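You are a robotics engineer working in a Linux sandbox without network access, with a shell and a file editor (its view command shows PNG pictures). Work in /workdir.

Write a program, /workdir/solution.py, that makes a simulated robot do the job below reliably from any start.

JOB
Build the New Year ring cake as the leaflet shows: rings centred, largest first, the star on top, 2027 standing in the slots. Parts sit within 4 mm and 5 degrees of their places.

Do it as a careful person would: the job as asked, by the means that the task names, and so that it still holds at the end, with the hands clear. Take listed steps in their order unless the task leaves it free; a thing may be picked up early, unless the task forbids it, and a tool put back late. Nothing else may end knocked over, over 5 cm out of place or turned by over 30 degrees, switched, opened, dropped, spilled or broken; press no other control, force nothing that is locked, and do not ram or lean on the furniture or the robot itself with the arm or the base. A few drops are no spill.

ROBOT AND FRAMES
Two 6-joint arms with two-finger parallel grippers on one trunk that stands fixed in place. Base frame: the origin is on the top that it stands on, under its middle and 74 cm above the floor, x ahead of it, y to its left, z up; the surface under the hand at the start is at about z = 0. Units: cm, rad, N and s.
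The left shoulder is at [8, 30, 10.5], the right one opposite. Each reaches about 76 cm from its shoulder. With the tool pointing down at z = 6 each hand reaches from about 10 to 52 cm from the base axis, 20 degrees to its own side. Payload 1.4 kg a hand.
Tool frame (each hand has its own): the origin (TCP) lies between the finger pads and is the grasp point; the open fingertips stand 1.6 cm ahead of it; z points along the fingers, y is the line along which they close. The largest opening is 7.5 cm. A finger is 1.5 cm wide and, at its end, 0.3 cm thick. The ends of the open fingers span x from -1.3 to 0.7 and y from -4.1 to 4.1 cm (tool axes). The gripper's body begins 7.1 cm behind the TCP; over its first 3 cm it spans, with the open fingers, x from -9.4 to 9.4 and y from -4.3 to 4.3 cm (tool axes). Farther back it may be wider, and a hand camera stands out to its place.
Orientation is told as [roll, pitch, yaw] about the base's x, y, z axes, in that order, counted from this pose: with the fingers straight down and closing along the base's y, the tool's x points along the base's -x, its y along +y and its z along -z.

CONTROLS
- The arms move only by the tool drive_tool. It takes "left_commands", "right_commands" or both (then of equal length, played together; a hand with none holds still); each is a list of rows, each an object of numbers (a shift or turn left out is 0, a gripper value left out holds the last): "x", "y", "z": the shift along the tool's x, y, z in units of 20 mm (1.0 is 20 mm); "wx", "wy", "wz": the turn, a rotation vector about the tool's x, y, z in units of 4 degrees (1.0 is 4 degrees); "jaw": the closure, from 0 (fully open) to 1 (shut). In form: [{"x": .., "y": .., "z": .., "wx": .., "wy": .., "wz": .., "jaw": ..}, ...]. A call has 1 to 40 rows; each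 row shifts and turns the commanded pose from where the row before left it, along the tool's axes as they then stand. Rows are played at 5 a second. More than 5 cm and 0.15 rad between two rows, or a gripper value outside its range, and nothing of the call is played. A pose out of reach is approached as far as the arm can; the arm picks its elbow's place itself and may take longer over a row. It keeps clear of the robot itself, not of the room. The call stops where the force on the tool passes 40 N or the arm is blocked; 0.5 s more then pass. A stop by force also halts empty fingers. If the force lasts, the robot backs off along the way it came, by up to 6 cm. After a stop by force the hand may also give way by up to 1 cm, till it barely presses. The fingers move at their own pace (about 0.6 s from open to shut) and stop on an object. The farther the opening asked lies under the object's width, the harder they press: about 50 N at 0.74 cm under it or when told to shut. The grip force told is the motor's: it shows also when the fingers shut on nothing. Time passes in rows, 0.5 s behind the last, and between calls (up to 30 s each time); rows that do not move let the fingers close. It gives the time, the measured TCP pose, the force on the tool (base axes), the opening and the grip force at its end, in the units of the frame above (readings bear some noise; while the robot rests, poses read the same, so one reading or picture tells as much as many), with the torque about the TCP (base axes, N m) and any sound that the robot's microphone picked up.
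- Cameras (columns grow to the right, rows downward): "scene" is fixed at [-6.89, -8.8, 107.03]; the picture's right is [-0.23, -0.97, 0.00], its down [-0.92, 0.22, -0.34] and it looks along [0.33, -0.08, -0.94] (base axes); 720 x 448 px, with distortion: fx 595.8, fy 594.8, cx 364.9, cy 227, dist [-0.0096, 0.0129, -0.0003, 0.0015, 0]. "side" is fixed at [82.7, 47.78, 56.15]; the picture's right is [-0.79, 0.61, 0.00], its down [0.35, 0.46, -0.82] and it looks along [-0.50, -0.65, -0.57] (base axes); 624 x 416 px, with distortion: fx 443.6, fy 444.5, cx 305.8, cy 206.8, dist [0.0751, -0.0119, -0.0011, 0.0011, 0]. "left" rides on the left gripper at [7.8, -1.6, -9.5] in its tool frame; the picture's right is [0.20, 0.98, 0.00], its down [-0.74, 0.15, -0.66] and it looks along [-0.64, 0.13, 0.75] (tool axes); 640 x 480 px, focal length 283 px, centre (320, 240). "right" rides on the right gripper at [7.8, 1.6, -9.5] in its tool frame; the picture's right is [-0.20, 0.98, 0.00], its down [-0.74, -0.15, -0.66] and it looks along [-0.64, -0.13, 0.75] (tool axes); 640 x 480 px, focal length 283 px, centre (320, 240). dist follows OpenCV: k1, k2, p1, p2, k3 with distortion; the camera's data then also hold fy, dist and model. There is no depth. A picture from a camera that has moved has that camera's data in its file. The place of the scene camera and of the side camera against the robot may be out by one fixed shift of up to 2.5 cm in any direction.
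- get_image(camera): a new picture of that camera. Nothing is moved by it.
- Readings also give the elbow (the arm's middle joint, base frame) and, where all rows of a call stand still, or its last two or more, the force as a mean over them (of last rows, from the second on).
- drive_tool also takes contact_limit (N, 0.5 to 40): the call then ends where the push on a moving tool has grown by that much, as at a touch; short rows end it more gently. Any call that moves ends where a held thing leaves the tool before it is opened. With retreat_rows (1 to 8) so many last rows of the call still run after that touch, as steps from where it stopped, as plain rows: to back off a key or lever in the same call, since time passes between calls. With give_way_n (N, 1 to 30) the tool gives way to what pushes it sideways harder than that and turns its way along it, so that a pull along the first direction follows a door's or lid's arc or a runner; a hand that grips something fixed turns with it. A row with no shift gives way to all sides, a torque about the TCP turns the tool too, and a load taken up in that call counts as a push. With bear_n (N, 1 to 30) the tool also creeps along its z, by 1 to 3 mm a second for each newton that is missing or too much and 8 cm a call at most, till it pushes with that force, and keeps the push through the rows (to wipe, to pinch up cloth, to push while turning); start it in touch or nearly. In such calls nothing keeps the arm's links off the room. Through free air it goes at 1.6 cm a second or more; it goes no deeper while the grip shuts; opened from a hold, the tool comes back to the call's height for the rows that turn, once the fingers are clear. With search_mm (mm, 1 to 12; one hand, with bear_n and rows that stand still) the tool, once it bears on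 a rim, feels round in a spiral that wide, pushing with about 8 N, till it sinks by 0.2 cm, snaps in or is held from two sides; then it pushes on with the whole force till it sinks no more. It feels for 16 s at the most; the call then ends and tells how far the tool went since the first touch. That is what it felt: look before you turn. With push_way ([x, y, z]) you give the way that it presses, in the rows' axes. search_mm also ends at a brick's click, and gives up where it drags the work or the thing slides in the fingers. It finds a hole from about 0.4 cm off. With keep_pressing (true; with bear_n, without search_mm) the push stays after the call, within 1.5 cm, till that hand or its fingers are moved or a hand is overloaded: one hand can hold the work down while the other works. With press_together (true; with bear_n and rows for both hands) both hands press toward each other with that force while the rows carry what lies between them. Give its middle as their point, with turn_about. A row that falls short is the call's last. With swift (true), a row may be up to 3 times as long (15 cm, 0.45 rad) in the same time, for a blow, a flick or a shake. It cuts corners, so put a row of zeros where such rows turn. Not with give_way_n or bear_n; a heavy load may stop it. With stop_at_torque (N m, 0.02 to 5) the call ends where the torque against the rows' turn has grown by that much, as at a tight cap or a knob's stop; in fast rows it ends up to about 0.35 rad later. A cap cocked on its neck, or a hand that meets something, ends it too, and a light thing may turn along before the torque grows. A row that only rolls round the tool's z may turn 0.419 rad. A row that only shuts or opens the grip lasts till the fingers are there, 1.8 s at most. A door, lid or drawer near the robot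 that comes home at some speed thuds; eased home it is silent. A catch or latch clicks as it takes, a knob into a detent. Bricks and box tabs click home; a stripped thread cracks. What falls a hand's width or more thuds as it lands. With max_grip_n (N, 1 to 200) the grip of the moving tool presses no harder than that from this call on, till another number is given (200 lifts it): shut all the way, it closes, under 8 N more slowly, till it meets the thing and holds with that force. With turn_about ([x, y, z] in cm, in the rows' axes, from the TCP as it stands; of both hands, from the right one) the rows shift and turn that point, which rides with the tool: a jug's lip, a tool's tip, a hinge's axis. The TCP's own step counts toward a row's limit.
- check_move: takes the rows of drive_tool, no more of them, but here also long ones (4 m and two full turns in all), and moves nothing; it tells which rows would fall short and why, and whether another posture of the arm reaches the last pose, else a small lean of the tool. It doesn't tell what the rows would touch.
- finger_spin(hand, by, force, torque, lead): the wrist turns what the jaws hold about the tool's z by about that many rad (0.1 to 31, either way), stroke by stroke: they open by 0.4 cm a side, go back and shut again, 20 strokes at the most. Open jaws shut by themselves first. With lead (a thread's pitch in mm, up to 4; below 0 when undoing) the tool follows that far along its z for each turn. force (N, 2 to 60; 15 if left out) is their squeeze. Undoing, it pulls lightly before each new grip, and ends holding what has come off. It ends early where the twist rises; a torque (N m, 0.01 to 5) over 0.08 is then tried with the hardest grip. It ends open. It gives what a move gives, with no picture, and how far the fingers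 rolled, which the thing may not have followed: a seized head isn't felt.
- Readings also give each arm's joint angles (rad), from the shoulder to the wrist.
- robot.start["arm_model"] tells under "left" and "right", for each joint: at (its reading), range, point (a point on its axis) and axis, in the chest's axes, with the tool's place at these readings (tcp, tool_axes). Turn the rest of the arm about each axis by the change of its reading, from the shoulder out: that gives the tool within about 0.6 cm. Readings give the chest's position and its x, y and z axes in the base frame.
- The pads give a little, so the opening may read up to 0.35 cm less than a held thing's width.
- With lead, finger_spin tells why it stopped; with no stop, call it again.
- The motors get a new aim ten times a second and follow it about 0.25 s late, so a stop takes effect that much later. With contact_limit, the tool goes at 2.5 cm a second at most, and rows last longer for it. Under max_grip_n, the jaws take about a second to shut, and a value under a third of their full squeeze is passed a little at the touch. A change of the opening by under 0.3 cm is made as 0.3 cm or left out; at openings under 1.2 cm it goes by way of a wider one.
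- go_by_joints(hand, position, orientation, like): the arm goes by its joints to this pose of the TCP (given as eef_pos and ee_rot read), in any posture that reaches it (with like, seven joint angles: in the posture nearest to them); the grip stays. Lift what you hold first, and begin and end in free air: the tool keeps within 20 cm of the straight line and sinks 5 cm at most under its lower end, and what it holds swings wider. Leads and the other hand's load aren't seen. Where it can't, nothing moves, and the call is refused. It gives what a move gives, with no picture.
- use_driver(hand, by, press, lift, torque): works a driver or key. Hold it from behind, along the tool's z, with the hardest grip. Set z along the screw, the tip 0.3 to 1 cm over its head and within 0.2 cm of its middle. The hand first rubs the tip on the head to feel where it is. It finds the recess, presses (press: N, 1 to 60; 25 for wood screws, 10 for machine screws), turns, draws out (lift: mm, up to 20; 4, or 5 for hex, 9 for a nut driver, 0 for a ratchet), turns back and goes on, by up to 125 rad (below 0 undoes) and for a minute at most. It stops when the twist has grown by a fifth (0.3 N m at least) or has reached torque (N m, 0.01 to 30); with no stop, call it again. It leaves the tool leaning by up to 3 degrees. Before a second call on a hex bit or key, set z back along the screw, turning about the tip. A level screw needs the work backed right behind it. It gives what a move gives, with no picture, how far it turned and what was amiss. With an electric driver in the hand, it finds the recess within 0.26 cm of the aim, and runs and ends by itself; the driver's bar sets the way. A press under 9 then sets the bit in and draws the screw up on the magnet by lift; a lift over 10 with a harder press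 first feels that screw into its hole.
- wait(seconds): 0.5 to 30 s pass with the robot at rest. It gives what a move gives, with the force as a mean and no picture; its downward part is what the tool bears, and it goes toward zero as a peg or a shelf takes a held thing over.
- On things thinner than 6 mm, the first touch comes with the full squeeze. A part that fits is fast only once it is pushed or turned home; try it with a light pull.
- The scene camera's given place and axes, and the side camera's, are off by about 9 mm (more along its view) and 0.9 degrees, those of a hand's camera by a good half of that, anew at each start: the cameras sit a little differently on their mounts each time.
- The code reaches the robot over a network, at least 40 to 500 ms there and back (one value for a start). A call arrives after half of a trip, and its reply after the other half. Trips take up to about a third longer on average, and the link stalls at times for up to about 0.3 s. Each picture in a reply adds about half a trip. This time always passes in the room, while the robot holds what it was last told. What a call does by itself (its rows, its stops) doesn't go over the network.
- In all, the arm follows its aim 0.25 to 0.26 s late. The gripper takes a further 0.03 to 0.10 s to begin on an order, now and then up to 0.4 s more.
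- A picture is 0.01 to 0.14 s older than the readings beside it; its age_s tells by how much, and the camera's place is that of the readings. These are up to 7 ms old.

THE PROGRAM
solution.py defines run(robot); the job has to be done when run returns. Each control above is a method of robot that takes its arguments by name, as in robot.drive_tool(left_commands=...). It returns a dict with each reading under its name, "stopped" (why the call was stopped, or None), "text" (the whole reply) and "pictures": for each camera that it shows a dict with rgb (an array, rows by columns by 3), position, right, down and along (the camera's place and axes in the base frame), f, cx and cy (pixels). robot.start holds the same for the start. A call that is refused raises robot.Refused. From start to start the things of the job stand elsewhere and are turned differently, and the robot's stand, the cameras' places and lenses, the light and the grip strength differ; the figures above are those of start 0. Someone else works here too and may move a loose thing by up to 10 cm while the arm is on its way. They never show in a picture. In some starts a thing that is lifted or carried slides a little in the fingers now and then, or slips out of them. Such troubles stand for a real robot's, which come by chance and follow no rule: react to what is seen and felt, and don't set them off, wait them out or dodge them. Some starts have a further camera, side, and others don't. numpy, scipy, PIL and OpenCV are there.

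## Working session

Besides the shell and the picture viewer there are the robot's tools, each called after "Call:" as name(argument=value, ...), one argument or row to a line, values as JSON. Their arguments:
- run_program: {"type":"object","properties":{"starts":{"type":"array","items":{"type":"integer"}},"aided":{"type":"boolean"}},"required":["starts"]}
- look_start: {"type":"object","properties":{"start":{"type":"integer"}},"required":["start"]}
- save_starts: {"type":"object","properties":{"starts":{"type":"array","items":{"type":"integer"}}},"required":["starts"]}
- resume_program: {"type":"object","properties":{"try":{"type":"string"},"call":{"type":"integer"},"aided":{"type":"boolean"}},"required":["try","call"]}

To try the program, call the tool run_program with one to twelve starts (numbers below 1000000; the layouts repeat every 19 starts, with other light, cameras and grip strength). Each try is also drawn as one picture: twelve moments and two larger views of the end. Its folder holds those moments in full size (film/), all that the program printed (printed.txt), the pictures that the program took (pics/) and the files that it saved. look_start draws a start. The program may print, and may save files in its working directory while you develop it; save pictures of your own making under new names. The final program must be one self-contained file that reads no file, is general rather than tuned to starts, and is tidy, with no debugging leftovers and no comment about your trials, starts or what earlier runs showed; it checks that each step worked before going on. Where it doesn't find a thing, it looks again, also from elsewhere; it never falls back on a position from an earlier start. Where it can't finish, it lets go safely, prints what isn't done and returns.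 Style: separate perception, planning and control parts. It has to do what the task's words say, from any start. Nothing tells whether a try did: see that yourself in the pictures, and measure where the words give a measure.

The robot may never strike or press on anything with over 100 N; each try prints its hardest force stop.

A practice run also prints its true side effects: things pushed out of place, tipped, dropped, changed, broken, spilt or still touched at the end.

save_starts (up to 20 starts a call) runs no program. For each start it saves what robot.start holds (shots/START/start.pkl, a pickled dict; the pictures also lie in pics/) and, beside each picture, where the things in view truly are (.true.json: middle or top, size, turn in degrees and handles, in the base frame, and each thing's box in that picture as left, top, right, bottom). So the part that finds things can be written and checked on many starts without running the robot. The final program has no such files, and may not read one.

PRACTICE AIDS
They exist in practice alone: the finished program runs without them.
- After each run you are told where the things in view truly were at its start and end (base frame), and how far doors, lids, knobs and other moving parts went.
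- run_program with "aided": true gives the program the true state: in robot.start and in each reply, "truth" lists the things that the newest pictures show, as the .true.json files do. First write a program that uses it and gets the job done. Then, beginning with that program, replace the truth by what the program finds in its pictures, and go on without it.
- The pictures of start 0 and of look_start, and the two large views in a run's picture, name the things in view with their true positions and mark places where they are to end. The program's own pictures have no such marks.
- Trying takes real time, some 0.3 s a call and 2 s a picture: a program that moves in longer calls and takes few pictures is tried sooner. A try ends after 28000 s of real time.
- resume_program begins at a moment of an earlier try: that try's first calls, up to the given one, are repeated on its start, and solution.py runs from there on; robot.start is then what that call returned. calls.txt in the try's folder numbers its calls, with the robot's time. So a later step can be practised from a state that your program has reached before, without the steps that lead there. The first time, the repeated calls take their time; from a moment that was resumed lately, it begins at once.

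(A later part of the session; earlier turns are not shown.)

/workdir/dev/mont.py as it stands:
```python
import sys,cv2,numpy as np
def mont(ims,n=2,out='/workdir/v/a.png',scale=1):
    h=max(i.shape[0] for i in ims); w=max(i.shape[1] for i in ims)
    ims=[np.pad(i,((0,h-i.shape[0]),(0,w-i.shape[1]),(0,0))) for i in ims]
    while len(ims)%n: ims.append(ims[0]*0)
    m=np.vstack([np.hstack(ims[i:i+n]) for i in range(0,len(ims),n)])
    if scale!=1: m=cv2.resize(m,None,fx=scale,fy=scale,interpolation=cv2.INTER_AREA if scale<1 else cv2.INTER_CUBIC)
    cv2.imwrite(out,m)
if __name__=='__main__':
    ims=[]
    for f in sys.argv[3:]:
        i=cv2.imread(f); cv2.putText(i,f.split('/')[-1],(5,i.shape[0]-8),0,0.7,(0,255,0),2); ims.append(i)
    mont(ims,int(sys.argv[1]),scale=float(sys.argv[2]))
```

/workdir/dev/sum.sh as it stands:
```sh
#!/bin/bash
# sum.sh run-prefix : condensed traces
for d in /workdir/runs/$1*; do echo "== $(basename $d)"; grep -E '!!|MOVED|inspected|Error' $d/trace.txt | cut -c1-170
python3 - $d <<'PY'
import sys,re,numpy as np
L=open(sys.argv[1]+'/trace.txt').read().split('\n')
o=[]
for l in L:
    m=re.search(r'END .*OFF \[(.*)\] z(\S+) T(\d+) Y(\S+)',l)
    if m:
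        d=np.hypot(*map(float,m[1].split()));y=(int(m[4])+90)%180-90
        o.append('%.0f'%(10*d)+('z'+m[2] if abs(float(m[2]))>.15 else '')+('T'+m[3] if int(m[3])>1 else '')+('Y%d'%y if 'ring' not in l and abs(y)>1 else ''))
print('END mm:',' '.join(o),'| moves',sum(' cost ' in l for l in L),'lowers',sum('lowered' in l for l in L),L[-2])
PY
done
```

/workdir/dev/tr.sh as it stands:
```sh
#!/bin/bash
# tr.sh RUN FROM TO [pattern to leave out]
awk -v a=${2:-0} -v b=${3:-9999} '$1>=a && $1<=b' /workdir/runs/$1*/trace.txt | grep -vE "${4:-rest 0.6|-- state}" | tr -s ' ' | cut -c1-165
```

Call:
run_program(
  starts=[304,307,309,310,312,313,314,315,316,319,320,322],
  aided=true,
)

```text
start 304: the program ran to its end; ended at 1087 s after 621 calls; force stops 0; side effects: none; picture: runs/054_start304/film.png
truly, at the start (base frame, cm): slate cake board middle [41.0, -20.8, 1.0], turned -89.0 degrees; almond ring middle [29.1, 12.8, 1.1], turned -90.0 degrees; almond ring middle [40.2, -57.2, 1.1], turned -83.0 degrees; almond ring middle [45.4, 1.4, 1.1], turned -90.0 degrees; almond ring middle [25.3, -46.3, 1.1], turned -83.0 degrees; almond ring middle [21.6, -61.6, 1.1], turned -83.0 degrees; almond ring middle [48.4, 16.2, 1.1], turned -90.0 degrees; almond ring middle [29.1, 12.8, 1.1], turned -90.0 degrees; almond ring middle [40.2, -57.2, 1.1], turned -83.0 degrees; almond ring middle [45.4, 1.4, 1.1], turned -90.0 degrees; almond ring middle [25.3, -46.3, 1.1], turned -83.0 degrees; chocolate star topper middle [25.4, -2.2, 3.9], turned -90.0 degrees; chocolate figure two middle [20.3, -17.9, 3.7], turned -87.0 degrees; chocolate figure zero middle [21.0, -29.9, 3.7], turned -87.0 degrees; chocolate figure two middle [20.7, -23.9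, 3.7], turned -87.0 degrees; chocolate figure seven middle [20.0, -12.0, 3.7], turned -87.0 degrees
truly, at the end (base frame, cm): slate cake board middle [41.0, -20.8, 1.0], turned -89.0 degrees; almond ring middle [43.3, -20.5, 1.9], turned -108.0 degrees; almond ring middle [43.5, -20.7, 3.3], turned -45.0 degrees; almond ring middle [43.5, -21.0, 4.7], turned -97.0 degrees; almond ring middle [43.5, -20.6, 6.1], turned -21.0 degrees; almond ring middle [43.7, -21.1, 7.5], turned 8.0 degrees; almond ring middle [43.5, -20.9, 8.9], turned -136.0 degrees; almond ring middle [43.6, -20.7, 10.3], turned -135.0 degrees; almond ring middle [43.5, -20.7, 11.7], turned -60.0 degrees; almond ring middle [43.5, -20.7, 13.1], turned -104.0 degrees; almond ring middle [43.4, -20.8, 14.5], turned -44.0 degrees; chocolate star topper middle [43.5, -20.8, 17.6], turned -89.0 degrees; chocolate figure two middle [30.8, -23.4, 4.1], turned -89.0 degrees; chocolate figure zero middle [30.7, -18.5, 4.1], turned -89.0 degrees; chocolate figure two middle [30.7, -13.3, 4.1], turned -89.0 degrees; chocolate figure seven middle [30.9, -28.5, 4.1], turned -89.0 degrees
Trouble: the right arm was stopped: stopped in row 17 (right hand): the held thing left the tool; the commanded pose is now the measured one
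The cake is built.

start 307: the program ran to its end; ended at 1205 s after 644 calls; force stops 0; side effects: none; picture: runs/054_start307/film.png
truly, at the start (base frame, cm): slate cake board middle [41.5, -21.0, 1.0], turned -90.0 degrees; almond ring middle [29.1, 13.2, 1.1], turned -90.0 degrees; almond ring middle [46.2, -58.1, 1.1], turned -83.0 degrees; almond ring middle [45.5, 1.8, 1.1], turned -90.0 degrees; almond ring middle [31.3, -47.4, 1.1], turned -83.0 degrees; almond ring middle [27.6, -62.7, 1.1], turned -83.0 degrees; almond ring middle [48.4, 16.6, 1.1], turned -90.0 degrees; almond ring middle [29.1, 13.2, 1.1], turned -90.0 degrees; almond ring middle [46.2, -58.1, 1.1], turned -83.0 degrees; almond ring middle [45.5, 1.8, 1.1], turned -90.0 degrees; almond ring middle [31.3, -47.4, 1.1], turned -83.0 degrees; chocolate star topper middle [25.5, -1.8, 3.9], turned -90.0 degrees; chocolate figure two middle [19.0, -19.9, 3.7], turned -77.0 degrees; chocolate figure zero middle [21.7, -31.6, 3.7], turned -77.0 degrees; chocolate figure two middle [20.4, -25.7, 3.7], turned -77.0 degrees; chocolate figure seven middle [17.7, -14.1, 3.7], turned -77.0 degrees
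truly, at the end (base frame, cm): slate cake board middle [41.5, -21.0, 1.0], turned -90.0 degrees; almond ring middle [43.8, -21.2, 1.9], turned -120.0 degrees; almond ring middle [44.0, -21.0, 3.3], turned -23.0 degrees; almond ring middle [44.1, -21.1, 4.7], turned -100.0 degrees; almond ring middle [44.0, -20.9, 6.1], turned -29.0 degrees; almond ring middle [44.1, -20.9, 7.5], turned -21.0 degrees; almond ring middle [44.1, -21.0, 8.9], turned -131.0 degrees; almond ring middle [44.0, -21.0, 10.3], turned -105.0 degrees; almond ring middle [44.1, -20.9, 11.7], turned -29.0 degrees; almond ring middle [44.2, -20.9, 13.1], turned -105.0 degrees; almond ring middle [44.0, -21.0, 14.5], turned -38.0 degrees; chocolate star topper middle [44.1, -20.9, 17.6], turned -90.0 degrees; chocolate figure two middle [31.2, -23.4, 4.1], turned -90.0 degrees; chocolate figure zero middle [31.2, -18.6, 4.1], turned -90.0 degrees; chocolate figure two middle [31.2, -13.5, 4.1], turned -90.0 degrees; chocolate figure seven middle [31.2, -28.5, 4.1], turned -90.0 degrees
Trouble: the fingers did not get down beside the 10.0 cm ring
Trouble: the right arm was stopped: stopped in row 1 (right hand): the held thing left the tool; the commanded pose is now the measured one
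The cake is built.

start 309: the program ran to its end; ended at 2027 s after 883 calls; force stops 0; side effects: none; picture: runs/054_start309/film.png
truly, at the start (base frame, cm): slate cake board middle [41.5, -21.0, 1.0], turned -90.0 degrees; almond ring middle [29.1, 12.5, 1.1], turned -88.0 degrees; almond ring middle [41.9, -58.0, 1.1], turned -96.0 degrees; almond ring middle [45.8, 1.5, 1.1], turned -88.0 degrees; almond ring middle [29.8, -44.1, 1.1], turned -96.0 degrees; almond ring middle [22.8, -58.2, 1.1], turned -96.0 degrees; almond ring middle [48.3, 16.4, 1.1], turned -88.0 degrees; almond ring middle [29.1, 12.5, 1.1], turned -88.0 degrees; almond ring middle [41.9, -58.0, 1.1], turned -96.0 degrees; almond ring middle [45.8, 1.5, 1.1], turned -88.0 degrees; almond ring middle [29.8, -44.1, 1.1], turned -96.0 degrees; chocolate star topper middle [25.9, -2.6, 3.9], turned -88.0 degrees; chocolate figure two middle [21.8, -18.6, 3.7], turned -86.0 degrees; chocolate figure zero middle [22.5, -30.6, 3.7], turned -86.0 degrees; chocolate figure two middle [22.1, -24.5, 3.7], turned -86.0 degrees; chocolate figure seven middle [21.4, -12.7, 3.7], turned -86.0 degrees
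truly, at the end (base frame, cm): slate cake board middle [41.5, -21.0, 1.0], turned -90.0 degrees; almond ring middle [44.0, -20.8, 1.9], turned -142.0 degrees; almond ring middle [44.1, -21.1, 3.3], turned -59.0 degrees; almond ring middle [44.1, -21.0, 4.7], turned -92.0 degrees; almond ring middle [44.2, -21.0, 6.1], turned -54.0 degrees; almond ring middle [44.0, -20.9, 7.5], turned -6.0 degrees; almond ring middle [44.0, -20.9, 8.9], turned -129.0 degrees; almond ring middle [44.0, -21.0, 10.3], turned -120.0 degrees; almond ring middle [44.0, -21.0, 11.7], turned -91.0 degrees; almond ring middle [44.0, -20.9, 13.1], turned -105.0 degrees; almond ring middle [44.1, -20.9, 14.5], turned -60.0 degrees; chocolate star topper middle [28.9, -22.1, 2.4], turned -110.0 degrees; chocolate figure two middle [31.2, -13.5, 4.1], turned -90.0 degrees; chocolate figure zero middle [30.0, -18.3, 4.1], turned -91.0 degrees; chocolate figure two middle [26.8, -25.0, 1.1], turned -80.0 degrees; chocolate figure seven middle [31.3, -28.6, 4.1], turned -90.0 degrees
Trouble: the right arm was stopped: stopped in row 2 (right hand): the arm was blocked (hand on something outside); the commanded pose is now the measured one
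Trouble: the right arm was stopped: stopped in row 7 (right hand): the held thing left the tool; the commanded pose is now the measured one
Trouble: the right arm was stopped: stopped in row 8 (right hand): the held thing left the tool; the commanded pose is now the measured one
Trouble: the star is not where it was
Giving up: the time is up
Not in place: the star, a figure 0, a figure 2.

start 310: the program ran to its end; ended at 879 s after 514 calls; force stops 0; side effects: none; picture: runs/054_start310/film.png
truly, at the start (base frame, cm): slate cake board middle [36.5, -26.0, 1.0], turned -90.0 degrees; almond ring middle [24.5, 8.5, 1.1], turned -92.0 degrees; almond ring middle [46.8, -66.1, 1.1], turned -104.0 degrees; almond ring middle [40.4, -3.6, 1.1], turned -92.0 degrees; almond ring middle [36.7, -50.7, 1.1], turned -104.0 degrees; almond ring middle [27.8, -63.6, 1.1], turned -104.0 degrees; almond ring middle [43.9, 11.1, 1.1], turned -92.0 degrees; almond ring middle [24.5, 8.5, 1.1], turned -92.0 degrees; almond ring middle [46.8, -66.1, 1.1], turned -104.0 degrees; almond ring middle [40.4, -3.6, 1.1], turned -92.0 degrees; almond ring middle [36.7, -50.7, 1.1], turned -104.0 degrees; chocolate star topper middle [20.2, -6.3, 3.9], turned -92.0 degrees; chocolate figure two middle [19.4, -23.7, 3.7], turned -97.0 degrees; chocolate figure zero middle [17.9, -35.7, 3.7], turned -97.0 degrees; chocolate figure two middle [18.7, -29.7, 3.7], turned -97.0 degrees; chocolate figure seven middle [20.1, -17.8, 3.7], turned -97.0 degrees
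truly, at the end (base frame, cm): slate cake board middle [36.5, -26.0, 1.0], turned -90.0 degrees; almond ring middle [39.0, -25.9, 1.9], turned -157.0 degrees; almond ring middle [38.9, -25.9, 3.3], turned -71.0 degrees; almond ring middle [39.0, -25.9, 4.7], turned -134.0 degrees; almond ring middle [39.1, -25.9, 6.1], turned -66.0 degrees; almond ring middle [39.0, -26.0, 7.5], turned -46.0 degrees; almond ring middle [38.9, -26.0, 8.9], turned -135.0 degrees; almond ring middle [39.0, -25.9, 10.3], turned -120.0 degrees; almond ring middle [39.0, -25.9, 11.7], turned -64.0 degrees; almond ring middle [39.1, -25.9, 13.1], turned -105.0 degrees; almond ring middle [39.1, -26.0, 14.5], turned -75.0 degrees; chocolate star topper middle [39.0, -26.0, 17.6], turned -91.0 degrees; chocolate figure two middle [26.2, -28.5, 4.1], turned -90.0 degrees; chocolate figure zero middle [26.2, -23.4, 4.1], turned -90.0 degrees; chocolate figure two middle [26.3, -18.5, 4.1], turned -90.0 degrees; chocolate figure seven middle [26.3, -33.5, 4.1], turned -90.0 degrees
The cake is built.

start 312: the program ran to its end; ended at 1826 s after 404 calls; force stops 0; side effects: none; picture: runs/054_start312/film.png
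truly, at the start (base frame, cm): slate cake board middle [42.4, -21.4, 1.0], turned -88.0 degrees; almond ring middle [23.8, 13.2, 1.1], turned -88.0 degrees; almond ring middle [44.6, -55.4, 1.1], turned -88.0 degrees; almond ring middle [40.5, 2.4, 1.1], turned -88.0 degrees; almond ring middle [30.7, -43.5, 1.1], turned -88.0 degrees; almond ring middle [25.7, -58.4, 1.1], turned -88.0 degrees; almond ring middle [42.9, 17.3, 1.1], turned -88.0 degrees; almond ring middle [23.8, 13.2, 1.1], turned -88.0 degrees; almond ring middle [44.6, -55.4, 1.1], turned -88.0 degrees; almond ring middle [40.5, 2.4, 1.1], turned -88.0 degrees; almond ring middle [30.7, -43.5, 1.1], turned -88.0 degrees; chocolate star topper middle [20.7, -1.9, 3.9], turned -88.0 degrees; chocolate figure two middle [21.6, -17.9, 3.7], turned -100.0 degrees; chocolate figure zero middle [19.5, -29.7, 3.7], turned -100.0 degrees; chocolate figure two middle [20.5, -23.8, 3.7], turned -100.0 degrees; chocolate figure seven middle [22.7, -12.1, 3.7], turned -100.0 degrees
truly, at the end (base frame, cm): slate cake board middle [42.4, -21.4, 1.0], turned -88.0 degrees; almond ring middle [23.8, 13.2, 1.1], turned -88.0 degrees; almond ring middle [44.6, -55.4, 1.1], turned -88.0 degrees; almond ring middle [40.5, 2.4, 1.1], turned -88.0 degrees; almond ring middle [30.7, -43.5, 1.1], turned -88.0 degrees; almond ring middle [25.7, -58.4, 1.1], turned -88.0 degrees; almond ring middle [42.9, 17.3, 1.1], turned -88.0 degrees; almond ring middle [23.8, 13.2, 1.1], turned -88.0 degrees; almond ring middle [44.6, -55.4, 1.1], turned -88.0 degrees; almond ring middle [40.5, 2.4, 1.1], turned -88.0 degrees; almond ring middle [30.7, -43.5, 1.1], turned -88.0 degrees; chocolate star topper middle [20.7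, -1.9, 3.9], turned -88.0 degrees; chocolate figure two middle [21.6, -17.9, 3.7], turned -100.0 degrees; chocolate figure zero middle [19.5, -29.7, 3.7], turned -100.0 degrees; chocolate figure two middle [20.5, -23.8, 3.7], turned -100.0 degrees; chocolate figure seven middle [22.7, -12.1, 3.7], turned -100.0 degrees
Trouble: a figure 7 is nowhere to be seen
Giving up: a figure 7 is nowhere to be seen
Not in place: the 16.0 cm ring, the 14.8 cm ring, the 13.6 cm ring, the 12.4 cm ring, the 11.2 cm ring, the 10.0 cm ring, the 8.8 cm ring, the 7.6 cm ring, the 6.4 cm ring, the 5.2 cm ring, the star, a figure 2, a figure 0, a figure 2, a figure 7.

start 313: the program ran to its end; ended at 1913 s after 722 calls; force stops 0; side effects: rc ring4 broken; picture: runs/054_start313/film.png
truly, at the start (base frame, cm): slate cake board middle [42.9, -21.2, 1.0], turned -93.0 degrees; almond ring middle [29.4, 13.5, 1.1], turned -91.0 degrees; almond ring middle [52.7, -56.5, 1.1], turned -83.0 degrees; almond ring middle [45.6, 1.8, 1.1], turned -91.0 degrees; almond ring middle [37.8, -45.9, 1.1], turned -83.0 degrees; almond ring middle [34.2, -61.1, 1.1], turned -83.0 degrees; almond ring middle [48.7, 16.6, 1.1], turned -91.0 degrees; almond ring middle [29.4, 13.5, 1.1], turned -91.0 degrees; almond ring middle [52.7, -56.5, 1.1], turned -83.0 degrees; almond ring middle [45.6, 1.8, 1.1], turned -91.0 degrees; almond ring middle [37.8, -45.9, 1.1], turned -83.0 degrees; chocolate star topper middle [25.5, -1.4, 3.9], turned -91.0 degrees; chocolate figure two middle [22.2, -19.1, 3.7], turned -104.0 degrees; chocolate figure zero middle [19.3, -30.8, 3.7], turned -104.0 degrees; chocolate figure two middle [20.7, -24.9, 3.7], turned -104.0 degrees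; chocolate figure seven middle [23.6, -13.3, 3.7], turned -104.0 degrees
truly, at the end (base frame, cm): slate cake board middle [42.9, -21.2, 1.0], turned -93.0 degrees; almond ring middle [45.2, -21.0, 1.9], turned -164.0 degrees; almond ring middle [45.4, -21.4, 3.3], turned -15.0 degrees; almond ring middle [45.2, -21.2, 4.7], turned 178.0 degrees; almond ring middle [45.6, -21.3, 6.1], turned -33.0 degrees; almond ring middle [45.4, -21.2, 7.5], turned -46.0 degrees; almond ring middle [48.8, 16.6, 1.1], turned -91.0 degrees; almond ring middle [29.5, 13.5, 1.1], turned -90.0 degrees; almond ring middle [52.7, -56.5, 1.1], turned -83.0 degrees; almond ring middle [45.6, 1.9, 1.1], turned -91.0 degrees; almond ring middle [37.8, -45.9, 1.1], turned -83.0 degrees; chocolate star topper middle [25.5, -1.4, 3.9], turned -91.0 degrees; chocolate figure two middle [22.2, -19.1, 3.7], turned -104.0 degrees; chocolate figure zero middle [19.3, -30.8, 3.7], turned -104.0 degrees; chocolate figure two middle [20.7, -24.9, 3.7], turned -104.0 degrees; chocolate figure seven middle [23.6, -13.3, 3.7], turned -104.0 degrees
Trouble: the right arm was stopped: stopped in row 12 (right hand): the held thing left the tool; the commanded pose is now the measured one
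Trouble: the right arm was stopped: stopped in row 5 (right hand): the held thing left the tool; the commanded pose is now the measured one
Trouble: the right arm was stopped: stopped in row 16 (right hand): the held thing left the tool; the commanded pose is now the measured one
Trouble: the right arm was stopped: stopped in row 7 (right hand): the held thing left the tool; the commanded pose is now the measured one
Trouble: the right arm was stopped: stopped in row 22 (right hand): the held thing left the tool; the commanded pose is now the measured one
Trouble: the right arm was stopped: stopped in row 16 (right hand): the held thing left the tool; the commanded pose is now the measured one
Trouble: the 11.2 cm ring is not where it was
Trouble: the 11.2 cm ring is not where it was
Trouble: the 11.2 cm ring is nowhere to be seen
Giving up: the 11.2 cm ring is nowhere to be seen
Not in place: the 11.2 cm ring, the 10.0 cm ring, the 8.8 cm ring, the 7.6 cm ring, the 6.4 cm ring, the 5.2 cm ring, the star, a figure 2, a figure 0, a figure 2, a figure 7.

start 314: the program ran to its end; ended at 1198 s after 767 calls; force stops 0; side effects: none; picture: runs/054_start314/film.png
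truly, at the start (base frame, cm): slate cake board middle [36.2, -26.0, 1.0], turned -94.0 degrees; almond ring middle [24.1, 8.4, 1.1], turned -92.0 degrees; almond ring middle [46.3, -63.5, 1.1], turned -87.0 degrees; almond ring middle [40.1, -3.5, 1.1], turned -92.0 degrees; almond ring middle [32.3, -51.7, 1.1], turned -87.0 degrees; almond ring middle [27.5, -66.6, 1.1], turned -87.0 degrees; almond ring middle [43.5, 11.2, 1.1], turned -92.0 degrees; almond ring middle [24.1, 8.4, 1.1], turned -92.0 degrees; almond ring middle [46.3, -63.5, 1.1], turned -87.0 degrees; almond ring middle [40.1, -3.5, 1.1], turned -92.0 degrees; almond ring middle [32.3, -51.7, 1.1], turned -87.0 degrees; chocolate star topper middle [20.0, -6.5, 3.9], turned -92.0 degrees; chocolate figure two middle [18.1, -22.5, 3.7], turned -97.0 degrees; chocolate figure zero middle [16.7, -34.5, 3.7], turned -97.0 degrees; chocolate figure two middle [17.4, -28.5, 3.7], turned -97.0 degrees; chocolate figure seven middle [18.8, -16.7, 3.7], turned -97.0 degrees
truly, at the end (base frame, cm): slate cake board middle [36.2, -26.0, 1.0], turned -94.0 degrees; almond ring middle [38.5, -26.2, 1.9], turned -162.0 degrees; almond ring middle [38.7, -26.0, 3.3], turned -61.0 degrees; almond ring middle [38.8, -26.3, 4.7], turned -132.0 degrees; almond ring middle [38.8, -26.2, 6.1], turned -57.0 degrees; almond ring middle [38.8, -26.2, 7.5], turned -19.0 degrees; almond ring middle [38.7, -26.2, 8.9], turned -137.0 degrees; almond ring middle [38.7, -26.2, 10.3], turned -123.0 degrees; almond ring middle [38.8, -26.0, 11.7], turned -43.0 degrees; almond ring middle [38.7, -26.2, 13.1], turned -109.0 degrees; almond ring middle [38.6, -26.2, 14.5], turned -48.0 degrees; chocolate star topper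 middle [38.6, -26.1, 17.6], turned -97.0 degrees; chocolate figure two middle [25.8, -27.8, 4.1], turned -94.0 degrees; chocolate figure zero middle [26.2, -22.9, 4.1], turned 85.0 degrees; chocolate figure two middle [26.5, -17.8, 4.1], turned -94.0 degrees; chocolate figure seven middle [25.4, -32.8, 4.1], turned -94.0 degrees
Trouble: a figure 0 is not where it was
Trouble: a figure 0 is not where it was
The cake is built.

start 315: the program ran to its end; ended at 2012 s after 955 calls; force stops 0; side effects: none; picture: runs/054_start315/film.png
truly, at the start (base frame, cm): slate cake board middle [38.2, 4.7, 1.0], turned -90.0 degrees; almond ring middle [24.3, 38.9, 1.1], turned -92.0 degrees; almond ring middle [43.5, -35.8, 1.1], turned -100.0 degrees; almond ring middle [40.3, 26.9, 1.1], turned -92.0 degrees; almond ring middle [32.3, -21.2, 1.1], turned -100.0 degrees; almond ring middle [24.4, -34.7, 1.1], turned -100.0 degrees; almond ring middle [43.7, 41.6, 1.1], turned -92.0 degrees; almond ring middle [24.3, 38.9, 1.1], turned -92.0 degrees; almond ring middle [43.5, -35.8, 1.1], turned -100.0 degrees; almond ring middle [40.3, 26.9, 1.1], turned -92.0 degrees; almond ring middle [32.3, -21.2, 1.1], turned -100.0 degrees; chocolate star topper middle [20.2, 24.0, 3.9], turned -92.0 degrees; chocolate figure two middle [15.8, 6.6, 3.7], turned -116.0 degrees; chocolate figure zero middle [10.6, -4.3, 3.7], turned -116.0 degrees; chocolate figure two middle [13.2, 1.2, 3.7], turned -116.0 degrees; chocolate figure seven middle [18.4, 11.9, 3.7], turned -116.0 degrees
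truly, at the end (base frame, cm): slate cake board middle [38.2, 4.7, 1.0], turned -90.0 degrees; almond ring middle [40.8, 4.8, 1.9], turned -166.0 degrees; almond ring middle [40.8, 4.7, 3.3], turned -57.0 degrees; almond ring middle [40.4, 4.5, 4.7], turned -107.0 degrees; almond ring middle [40.8, 4.7, 6.1], turned -99.0 degrees; almond ring middle [40.5, 4.7, 7.5], turned -30.0 degrees; almond ring middle [40.7, 4.7, 8.9], turned -143.0 degrees; almond ring middle [40.9, 4.8, 10.3], turned -118.0 degrees; almond ring middle [40.7, 4.9, 11.7], turned -75.0 degrees; almond ring middle [40.8, 4.6, 13.1], turned -103.0 degrees; almond ring middle [40.7, 4.9, 14.5], turned -73.0 degrees; chocolate star topper middle [40.6, 5.0, 17.6], turned -89.0 degrees; chocolate figure two middle [14.9, 4.8, 4.0], turned -116.0 degrees; chocolate figure zero middle [10.5, -4.2, 3.7], turned -116.0 degrees; chocolate figure two middle [13.1, 1.1, 3.7], turned -116.0 degrees; chocolate figure seven middle [18.3, 11.9, 3.7], turned -116.0 degrees
Trouble: the left arm was stopped: stopped in row 1 (left hand): the held thing left the tool; the commanded pose is now the measured one
Trouble: the left arm was stopped: stopped in row 2 (left hand): the held thing left the tool; the commanded pose is now the measured one
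Trouble: the left arm was stopped: stopped in row 10 (left hand): the held thing left the tool; the commanded pose is now the measured one
Trouble: the 10.0 cm ring is not where it was
Trouble: a figure 2 does not go into its seat
Trouble: a figure 2 has moved
Giving up: the time is up
Not in place: a figure 2, a figure 0, a figure 2, a figure 7.

start 316: the program ran to its end; ended at 2102 s after 1006 calls; force stops 0; side effects: none; picture: runs/054_start316/film.png
truly, at the start (base frame, cm): slate cake board middle [39.7, -21.0, 1.0], turned -92.0 degrees; almond ring middle [30.2, 12.5, 1.1], turned -90.0 degrees; almond ring middle [48.1, -61.1, 1.1], turned -103.0 degrees; almond ring middle [46.5, 1.0, 1.1], turned -90.0 degrees; almond ring middle [37.8, -45.9, 1.1], turned -103.0 degrees; almond ring middle [29.1, -59.0, 1.1], turned -103.0 degrees; almond ring middle [49.5, 15.8, 1.1], turned -90.0 degrees; almond ring middle [30.2, 12.5, 1.1], turned -90.0 degrees; almond ring middle [48.1, -61.1, 1.1], turned -103.0 degrees; almond ring middle [46.5, 1.0, 1.1], turned -90.0 degrees; almond ring middle [37.8, -45.9, 1.1], turned -103.0 degrees; chocolate star topper middle [26.5, -2.5, 3.9], turned -90.0 degrees; chocolate figure two middle [19.6, -17.8, 3.7], turned -89.0 degrees; chocolate figure zero middle [19.8, -29.8, 3.7], turned -89.0 degrees; chocolate figure two middle [19.7, -23.7, 3.7], turned -89.0 degrees; chocolate figure seven middle [19.5, -11.8, 3.7], turned -89.0 degrees
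truly, at the end (base frame, cm): slate cake board middle [39.7, -21.0, 1.0], turned -92.0 degrees; almond ring middle [42.2, -21.0, 1.9], turned -125.0 degrees; almond ring middle [42.3, -21.0, 3.3], turned -43.0 degrees; almond ring middle [42.0, -21.0, 4.7], turned -155.0 degrees; almond ring middle [42.2, -20.9, 6.1], turned -73.0 degrees; almond ring middle [42.0, -21.2, 7.5], turned -77.0 degrees; almond ring middle [42.2, -21.0, 8.9], turned -145.0 degrees; almond ring middle [42.2, -20.9, 10.3], turned -108.0 degrees; almond ring middle [42.1, -21.0, 11.7], turned -32.0 degrees; almond ring middle [42.1, -21.0, 13.1], turned -107.0 degrees; almond ring middle [42.2, -21.0, 14.5], turned -76.0 degrees; chocolate star topper middle [42.2, -20.9, 17.6], turned -92.0 degrees; chocolate figure two middle [19.5, -17.6, 1.4], turned -100.0 degrees; chocolate figure zero middle [37.0, -42.1, 3.3], turned -31.0 degrees; chocolate figure two middle [25.0, 12.0, 3.3], turned -61.0 degrees; chocolate figure seven middle [20.5, -11.8, 1.4], turned -100.0 degrees
Trouble: the right arm was stopped: stopped in row 4 (right hand): the held thing left the tool; the commanded pose is now the measured one
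Trouble: the 12.4 cm ring gives too much in the fingers
Trouble: a figure 2 does not go into its seat
Trouble: a figure 2 has moved
Trouble: a figure 0 is not where it was
Giving up: the time is up
Not in place: a figure 2, a figure 0, a figure 2, a figure 7.

start 319: the program ran to its end; ended at 2014 s after 725 calls; force stops 0; side effects: none; picture: runs/054_start319/film.png
truly, at the start (base frame, cm): slate cake board middle [36.5, -26.0, 1.0], turned -90.0 degrees; almond ring middle [24.3, 8.5, 1.1], turned -92.0 degrees; almond ring middle [31.6, -62.2, 1.1], turned -91.0 degrees; almond ring middle [40.2, -3.7, 1.1], turned -92.0 degrees; almond ring middle [18.4, -49.3, 1.1], turned -91.0 degrees; almond ring middle [12.6, -63.9, 1.1], turned -91.0 degrees; almond ring middle [43.7, 11.0, 1.1], turned -92.0 degrees; almond ring middle [24.3, 8.5, 1.1], turned -92.0 degrees; almond ring middle [31.6, -62.2, 1.1], turned -91.0 degrees; almond ring middle [40.2, -3.7, 1.1], turned -92.0 degrees; almond ring middle [18.4, -49.3, 1.1], turned -91.0 degrees; chocolate star topper middle [20.0, -6.4, 3.9], turned -92.0 degrees; chocolate figure two middle [15.9, -22.8, 3.7], turned -87.0 degrees; chocolate figure zero middle [16.5, -34.8, 3.7], turned -87.0 degrees; chocolate figure two middle [16.2, -28.8, 3.7], turned -87.0 degrees; chocolate figure seven middle [15.7, -16.9, 3.7], turned -87.0 degrees
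truly, at the end (base frame, cm): slate cake board middle [36.5, -26.0, 1.0], turned -90.0 degrees; almond ring middle [39.1, -26.0, 1.9], turned -159.0 degrees; almond ring middle [39.0, -26.0, 3.3], turned -50.0 degrees; almond ring middle [39.0, -26.0, 4.7], turned -134.0 degrees; almond ring middle [39.1, -26.0, 6.1], turned -31.0 degrees; almond ring middle [39.0, -26.0, 7.5], turned -14.0 degrees; almond ring middle [39.1, -26.0, 8.9], turned -141.0 degrees; almond ring middle [39.1, -26.0, 10.3], turned -121.0 degrees; almond ring middle [39.1, -26.0, 11.7], turned -44.0 degrees; almond ring middle [39.0, -26.0, 13.1], turned -105.0 degrees; almond ring middle [39.1, -26.0, 14.5], turned -45.0 degrees; chocolate star topper middle [39.1, -26.0, 17.6], turned -90.0 degrees; chocolate figure two middle [15.9, -22.9, 3.7], turned -87.0 degrees; chocolate figure zero middle [26.3, -23.4, 4.1], turned -90.0 degrees; chocolate figure two middle [26.3, -28.5, 4.1], turned -90.0 degrees; chocolate figure seven middle [1.6, 9.4, 0.4], turned 126.0 degrees
Trouble: a figure 0 is not in the fingers
Trouble: the right arm cannot reach
Trouble: a figure 7 has moved
Trouble: a figure 7 is not in the fingers
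Trouble: a figure 7 has moved
Trouble: a figure 7 is not in the fingers
Trouble: a figure 7 is not in the fingers
Giving up: the time is up
Not in place: a figure 2, a figure 7.

start 320: the program ran to its end; ended at 1035 s after 660 calls; force stops 0; side effects: none; picture: runs/054_start320/film.png
truly, at the start (base frame, cm): slate cake board middle [41.5, -21.0, 1.0], turned -90.0 degrees; almond ring middle [28.0, 13.0, 1.1], turned -90.0 degrees; almond ring middle [49.7, -55.8, 1.1], turned -81.0 degrees; almond ring middle [44.4, 1.6, 1.1], turned -90.0 degrees; almond ring middle [34.4, -45.5, 1.1], turned -81.0 degrees; almond ring middle [31.3, -60.9, 1.1], turned -81.0 degrees; almond ring middle [47.3, 16.4, 1.1], turned -90.0 degrees; almond ring middle [28.0, 13.0, 1.1], turned -90.0 degrees; almond ring middle [49.7, -55.8, 1.1], turned -81.0 degrees; almond ring middle [44.4, 1.6, 1.1], turned -90.0 degrees; almond ring middle [34.4, -45.5, 1.1], turned -81.0 degrees; chocolate star topper middle [24.4, -2.0, 3.9], turned -90.0 degrees; chocolate figure two middle [25.0, -17.4, 3.7], turned -89.0 degrees; chocolate figure zero middle [25.3, -29.4, 3.7], turned -89.0 degrees; chocolate figure two middle [25.1, -23.4, 3.7], turned -89.0 degrees; chocolate figure seven middle [24.9, -11.4, 3.7], turned -89.0 degrees
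truly, at the end (base frame, cm): slate cake board middle [41.5, -21.0, 1.0], turned -90.0 degrees; almond ring middle [44.1, -20.8, 1.9], turned -155.0 degrees; almond ring middle [44.0, -20.9, 3.3], turned -24.0 degrees; almond ring middle [44.2, -21.0, 4.7], turned -100.0 degrees; almond ring middle [44.1, -21.0, 6.1], turned -30.0 degrees; almond ring middle [43.8, -20.9, 7.5], turned -34.0 degrees; almond ring middle [44.1, -21.0, 8.9], turned -107.0 degrees; almond ring middle [44.2, -21.0, 10.3], turned -124.0 degrees; almond ring middle [44.0, -20.9, 11.7], turned -60.0 degrees; almond ring middle [44.1, -21.0, 13.1], turned -105.0 degrees; almond ring middle [44.0, -21.0, 14.5], turned -44.0 degrees; chocolate star topper middle [44.0, -21.0, 17.6], turned -90.0 degrees; chocolate figure two middle [31.2, -23.4, 4.1], turned -90.0 degrees; chocolate figure zero middle [31.2, -18.5, 4.1], turned -90.0 degrees; chocolate figure two middle [31.2, -13.5, 4.1], turned -90.0 degrees; chocolate figure seven middle [31.2, -28.6, 4.1], turned -90.0 degrees
Trouble: the right arm was stopped: stopped in row 14 (right hand): the held thing left the tool; the commanded pose is now the measured one
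Trouble: the 11.2 cm ring is not where it was
Trouble: the right arm was stopped: stopped in row 7 (right hand): the held thing left the tool; the commanded pose is now the measured one
The cake is built.

start 322: the program ran to its end; ended at 1407 s after 558 calls; force stops 0; side effects: rc ring5 broken; picture: runs/054_start322/film.png
truly, at the start (base frame, cm): slate cake board middle [43.2, -20.8, 1.0], turned -90.0 degrees; almond ring middle [30.2, 12.5, 1.1], turned -90.0 degrees; almond ring middle [52.2, -58.6, 1.1], turned -93.0 degrees; almond ring middle [46.5, 1.0, 1.1], turned -90.0 degrees; almond ring middle [39.5, -45.3, 1.1], turned -93.0 degrees; almond ring middle [33.1, -59.6, 1.1], turned -93.0 degrees; almond ring middle [49.5, 15.8, 1.1], turned -90.0 degrees; almond ring middle [30.2, 12.5, 1.1], turned -90.0 degrees; almond ring middle [52.2, -58.6, 1.1], turned -93.0 degrees; almond ring middle [46.5, 1.0, 1.1], turned -90.0 degrees; almond ring middle [39.5, -45.3, 1.1], turned -93.0 degrees; chocolate star topper middle [26.5, -2.5, 3.9], turned -90.0 degrees; chocolate figure two middle [21.7, -20.3, 3.7], turned -67.0 degrees; chocolate figure zero middle [26.3, -31.4, 3.7], turned -67.0 degrees; chocolate figure two middle [24.0, -25.8, 3.7], turned -67.0 degrees; chocolate figure seven middle [19.4, -14.8, 3.7], turned -67.0 degrees
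truly, at the end (base frame, cm): slate cake board middle [43.2, -20.8, 1.0], turned -90.0 degrees; almond ring middle [45.6, -21.1, 1.9], turned -120.0 degrees; almond ring middle [45.6, -20.6, 3.3], turned -60.0 degrees; almond ring middle [45.5, -20.7, 4.7], turned -127.0 degrees; almond ring middle [45.7, -20.8, 6.1], turned -53.0 degrees; almond ring middle [45.6, -21.0, 7.5], turned -23.0 degrees; almond ring middle [47.1, -22.5, 8.9], turned -72.0 degrees; almond ring middle [30.2, 12.5, 1.1], turned -90.0 degrees; almond ring middle [52.2, -58.6, 1.1], turned -93.0 degrees; almond ring middle [46.5, 1.0, 1.1], turned -90.0 degrees; almond ring middle [39.5, -45.3, 1.1], turned -93.0 degrees; chocolate star topper middle [26.5, -2.5, 3.9], turned -90.0 degrees; chocolate figure two middle [21.7, -20.3, 3.7], turned -67.0 degrees; chocolate figure zero middle [26.3, -31.4, 3.7], turned -67.0 degrees; chocolate figure two middle [24.0, -25.8, 3.7], turned -67.0 degrees; chocolate figure seven middle [19.4, -14.8, 3.7], turned -67.0 degrees
Trouble: the fingers did not get down beside the 13.6 cm ring
Trouble: the right arm was stopped: stopped in row 5 (right hand): the held thing left the tool; the commanded pose is now the measured one
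Trouble: the right arm was stopped: stopped in row 8 (right hand): the held thing left the tool; the commanded pose is now the measured one
Trouble: the right arm was stopped: stopped in row 11 (right hand): the held thing left the tool; the commanded pose is now the measured one
Trouble: the 10.0 cm ring gives too much in the fingers
Trouble: the 10.0 cm ring is nowhere to be seen
Giving up: the 10.0 cm ring is nowhere to be seen
Not in place: the 10.0 cm ring, the 8.8 cm ring, the 7.6 cm ring, the 6.4 cm ring, the 5.2 cm ring, the star, a figure 2, a figure 0, a figure 2, a figure 7.
```

```bash
cd /workdir; dev/sum.sh 054 | grep -E "==|END"; dev/tr.sh 054_start312 0 520 'rest 0.6|-- state' | cut -c1-200 | head -60
```

```text
== 054_start304
END mm: 3 1 2 2 4 1 1 1 1 1 0 1 0 2 0 | moves 16 lowers 22 1087 cpu 166
== 054_start307
END mm: 3 0 1 1 1 1 0 1 2 0 1 1 1 1 1 | moves 19 lowers 25 1205 cpu 203
== 054_start309
END mm: 2 1 1 2 1 1 0 0 1 1 151z-15.3T71Y-20 1 13T28 47z-1.3T104Y10 1 | moves 21 lowers 35 2027 cpu 439
== 054_start310
END mm: 1 1 1 1 0 1 1 1 1 1 0 1 1 1 1 | moves 15 lowers 20  879 cpu 123
== 054_start312
END mm: 404z-0.8 341z-2.2 241z-3.6 263z-5.0 418z-6.4 387z-7.8 404z-9.2 341z-10.6 241z-12.0 263z-13.4 310z-13.8 109z-0.4Y-12 163z-0.4Y-12 124z-0.4Y-12 197z-0.4Y-12 | moves 0 lowers 0 1826 cpu 559
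== 054_start313
END mm: 4 1 2 2 1z-2.8T26 381z-7.8 383z-9.2 359z-10.6 232z-12.0 257z-13.4 282z-13.8Y2 124z-0.4Y-11 185z-0.4Y-11 120z-0.4Y-11 172z-0.4Y-11 | moves 16 lowers 15 1913 cpu 352
== 054_start314
END mm: 2 2 2 1 1 0 0 2 0 1 1Y-3 0 1 0 1 | moves 19 lowers 28 1198 cpu 226
== 054_start315
END mm: 1 1 4 1 2 0 2 2 1 2 3 150z-0.4T53Y-26 208z-0.4Y-26 149z-0.4Y-26 176z-0.4Y-26 | moves 23 lowers 32 2012 cpu 258
== 054_start316
END mm: 1 1 2 2 2 1 2 1 1 1 2 354z-0.8Y31 251z-0.8Y61 112z-1.2T111Y-8 185z-1.2T111Y-8 | moves 24 lowers 35 2102 cpu 339
== 054_start319
END mm: 1 0 0 1 0 1 1 1 0 1 1 113z-0.4Y3 1 1 495z-1.2T90Y36 | moves 20 lowers 22 2014 cpu 549
== 054_start320
END mm: 2 1 2 1 2 1 2 1 1 0 0 1 1 1 1 | moves 20 lowers 25 1035 cpu 148
== 054_start322
END mm: 3 2 2 0 2 22 367z-9.2 384z-10.6 218z-12.0 253z-13.4 265z-13.8 154z-0.4Y23 147z-0.4Y23 116z-0.4Y23 191z-0.4Y23 | moves 13 lowers 15 1407 cpu 279
 48 calibrated left 9 [0.03 1.12] [ 0.39 0.09 0.43 2.4 -0.06 -1.07]
 95 calibrated right 9 [-0.59 1.61] [-0.92 0.46 0.41 0.7 -0.01 -0.71]
 95 look_at [19.6 -0.8 0.4] 0
 103 look_at [19.6 -0.8 0.4] 1
 108 #20 recognise star:56/43 star:57/44 star:58/41 star:54/43 star:26/11 0:87/0 0:71/0
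 108 found the star [19.88 -0.08 0.34] Y179 err [-0.17 0.52 -0.11] T0/0
 108 look_at [ 22.8 -10.8 0.4] 0
 122 look_at [ 22.8 -10.8 0.4] 1
 129 #22 recognise 2:0/0/0/80
 129 look_at [ 22.8 -10.8 0.4] 2
 148 #23 recognise
 148 look_at [-1.2 -2.8 0.4] 0
 163 look_at [-1.2 -2.8 0.4] 1
 171 #25 recognise
 171 look_at [-1.2 -2.8 0.4] 2
 190 #26 recognise
 190 look_at [ 20. -22.4 0.4] 0
 206 look_at [ 20. -22.4 0.4] 1
 211 #28 recognise 7:0/0/0/22 7:0/0/0/41
 211 look_at [ 20. -22.4 0.4] 2
 229 #29 recognise
 248 look_at [ 22.8 -10.4 0.4] 0
 256 look_at [ 22.8 -10.4 0.4] 1
 264 #32 recognise
 264 look_at [ 22.8 -10.4 0.4] 2
 282 #33 recognise
 282 look_at [-1.2 -2.8 0.4] 0
 298 look_at [-1.2 -2.8 0.4] 1
 305 #35 recognise
 305 look_at [-1.2 -2.8 0.4] 2
 324 #36 recognise
 324 look_at [ 20.4 -22.4 0.4] 0
 340 look_at [ 20.4 -22.4 0.4] 1
 345 #38 recognise 7:0/0/0/37
 345 look_at [ 20.4 -22.4 0.4] 2
 364 #39 recognise
 382 look_at [34.4 32.8 0.4] 0
 394 look_at [34.4 32.8 0.4] 1
 403 #42 recognise 2:0/0/63/-48 2:0/0/83/0 0:0/0/85/0 0:0/0/89/0 7:0/0/22/-42 7:0/0/20/-43
 403 look_at [34.4 32.8 0.4] 2
 420 #43 recognise 2:0/19/0/0 2:0/34/0/0 2:0/37/0/0 2:0/82/0/0 0:0/39/0/0 0:0/69/0/89 0:2/-1/0/67 0:0/81/0/0 7:0/15/0/0 7:0/42/-41/0
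 420 found a figure 0 [37.43 24.34 1.2 ] Y-89 err [18.4 52.77 0.39] T5/0
 420 look_at [ 24.8 -13.2 0.4] 0
 435 look_at [ 24.8 -13.2 0.4] 1
 443 #45 recognise
 443 look_at [ 24.8 -13.2 0.4] 2
 453 #46 recognise
 453 look_at [ 22.4 -24.4 0.4] 0
 462 look_at [ 22.4 -24.4 0.4] 1
 468 #48 recognise
 468 look_at [ 22.4 -24.4 0.4] 2
 484 #49 recognise
 495 look_at [ 57.6 -11.2 0.4] 0
 500 look_at [ 57.6 -11.2 0.4] 1
 509 #52 recognise
 509 look_at [ 57.6 -11.2 0.4] 2
 520 #53 recognise
 520 look_at [ 47.6 -57.6 0.4] 0
```

```bash
cd /workdir/dev; OMP_NUM_THREADS=1 python3 v1.py 054_start312 21 22 23 27 28 29
```

```text
(no output)
```

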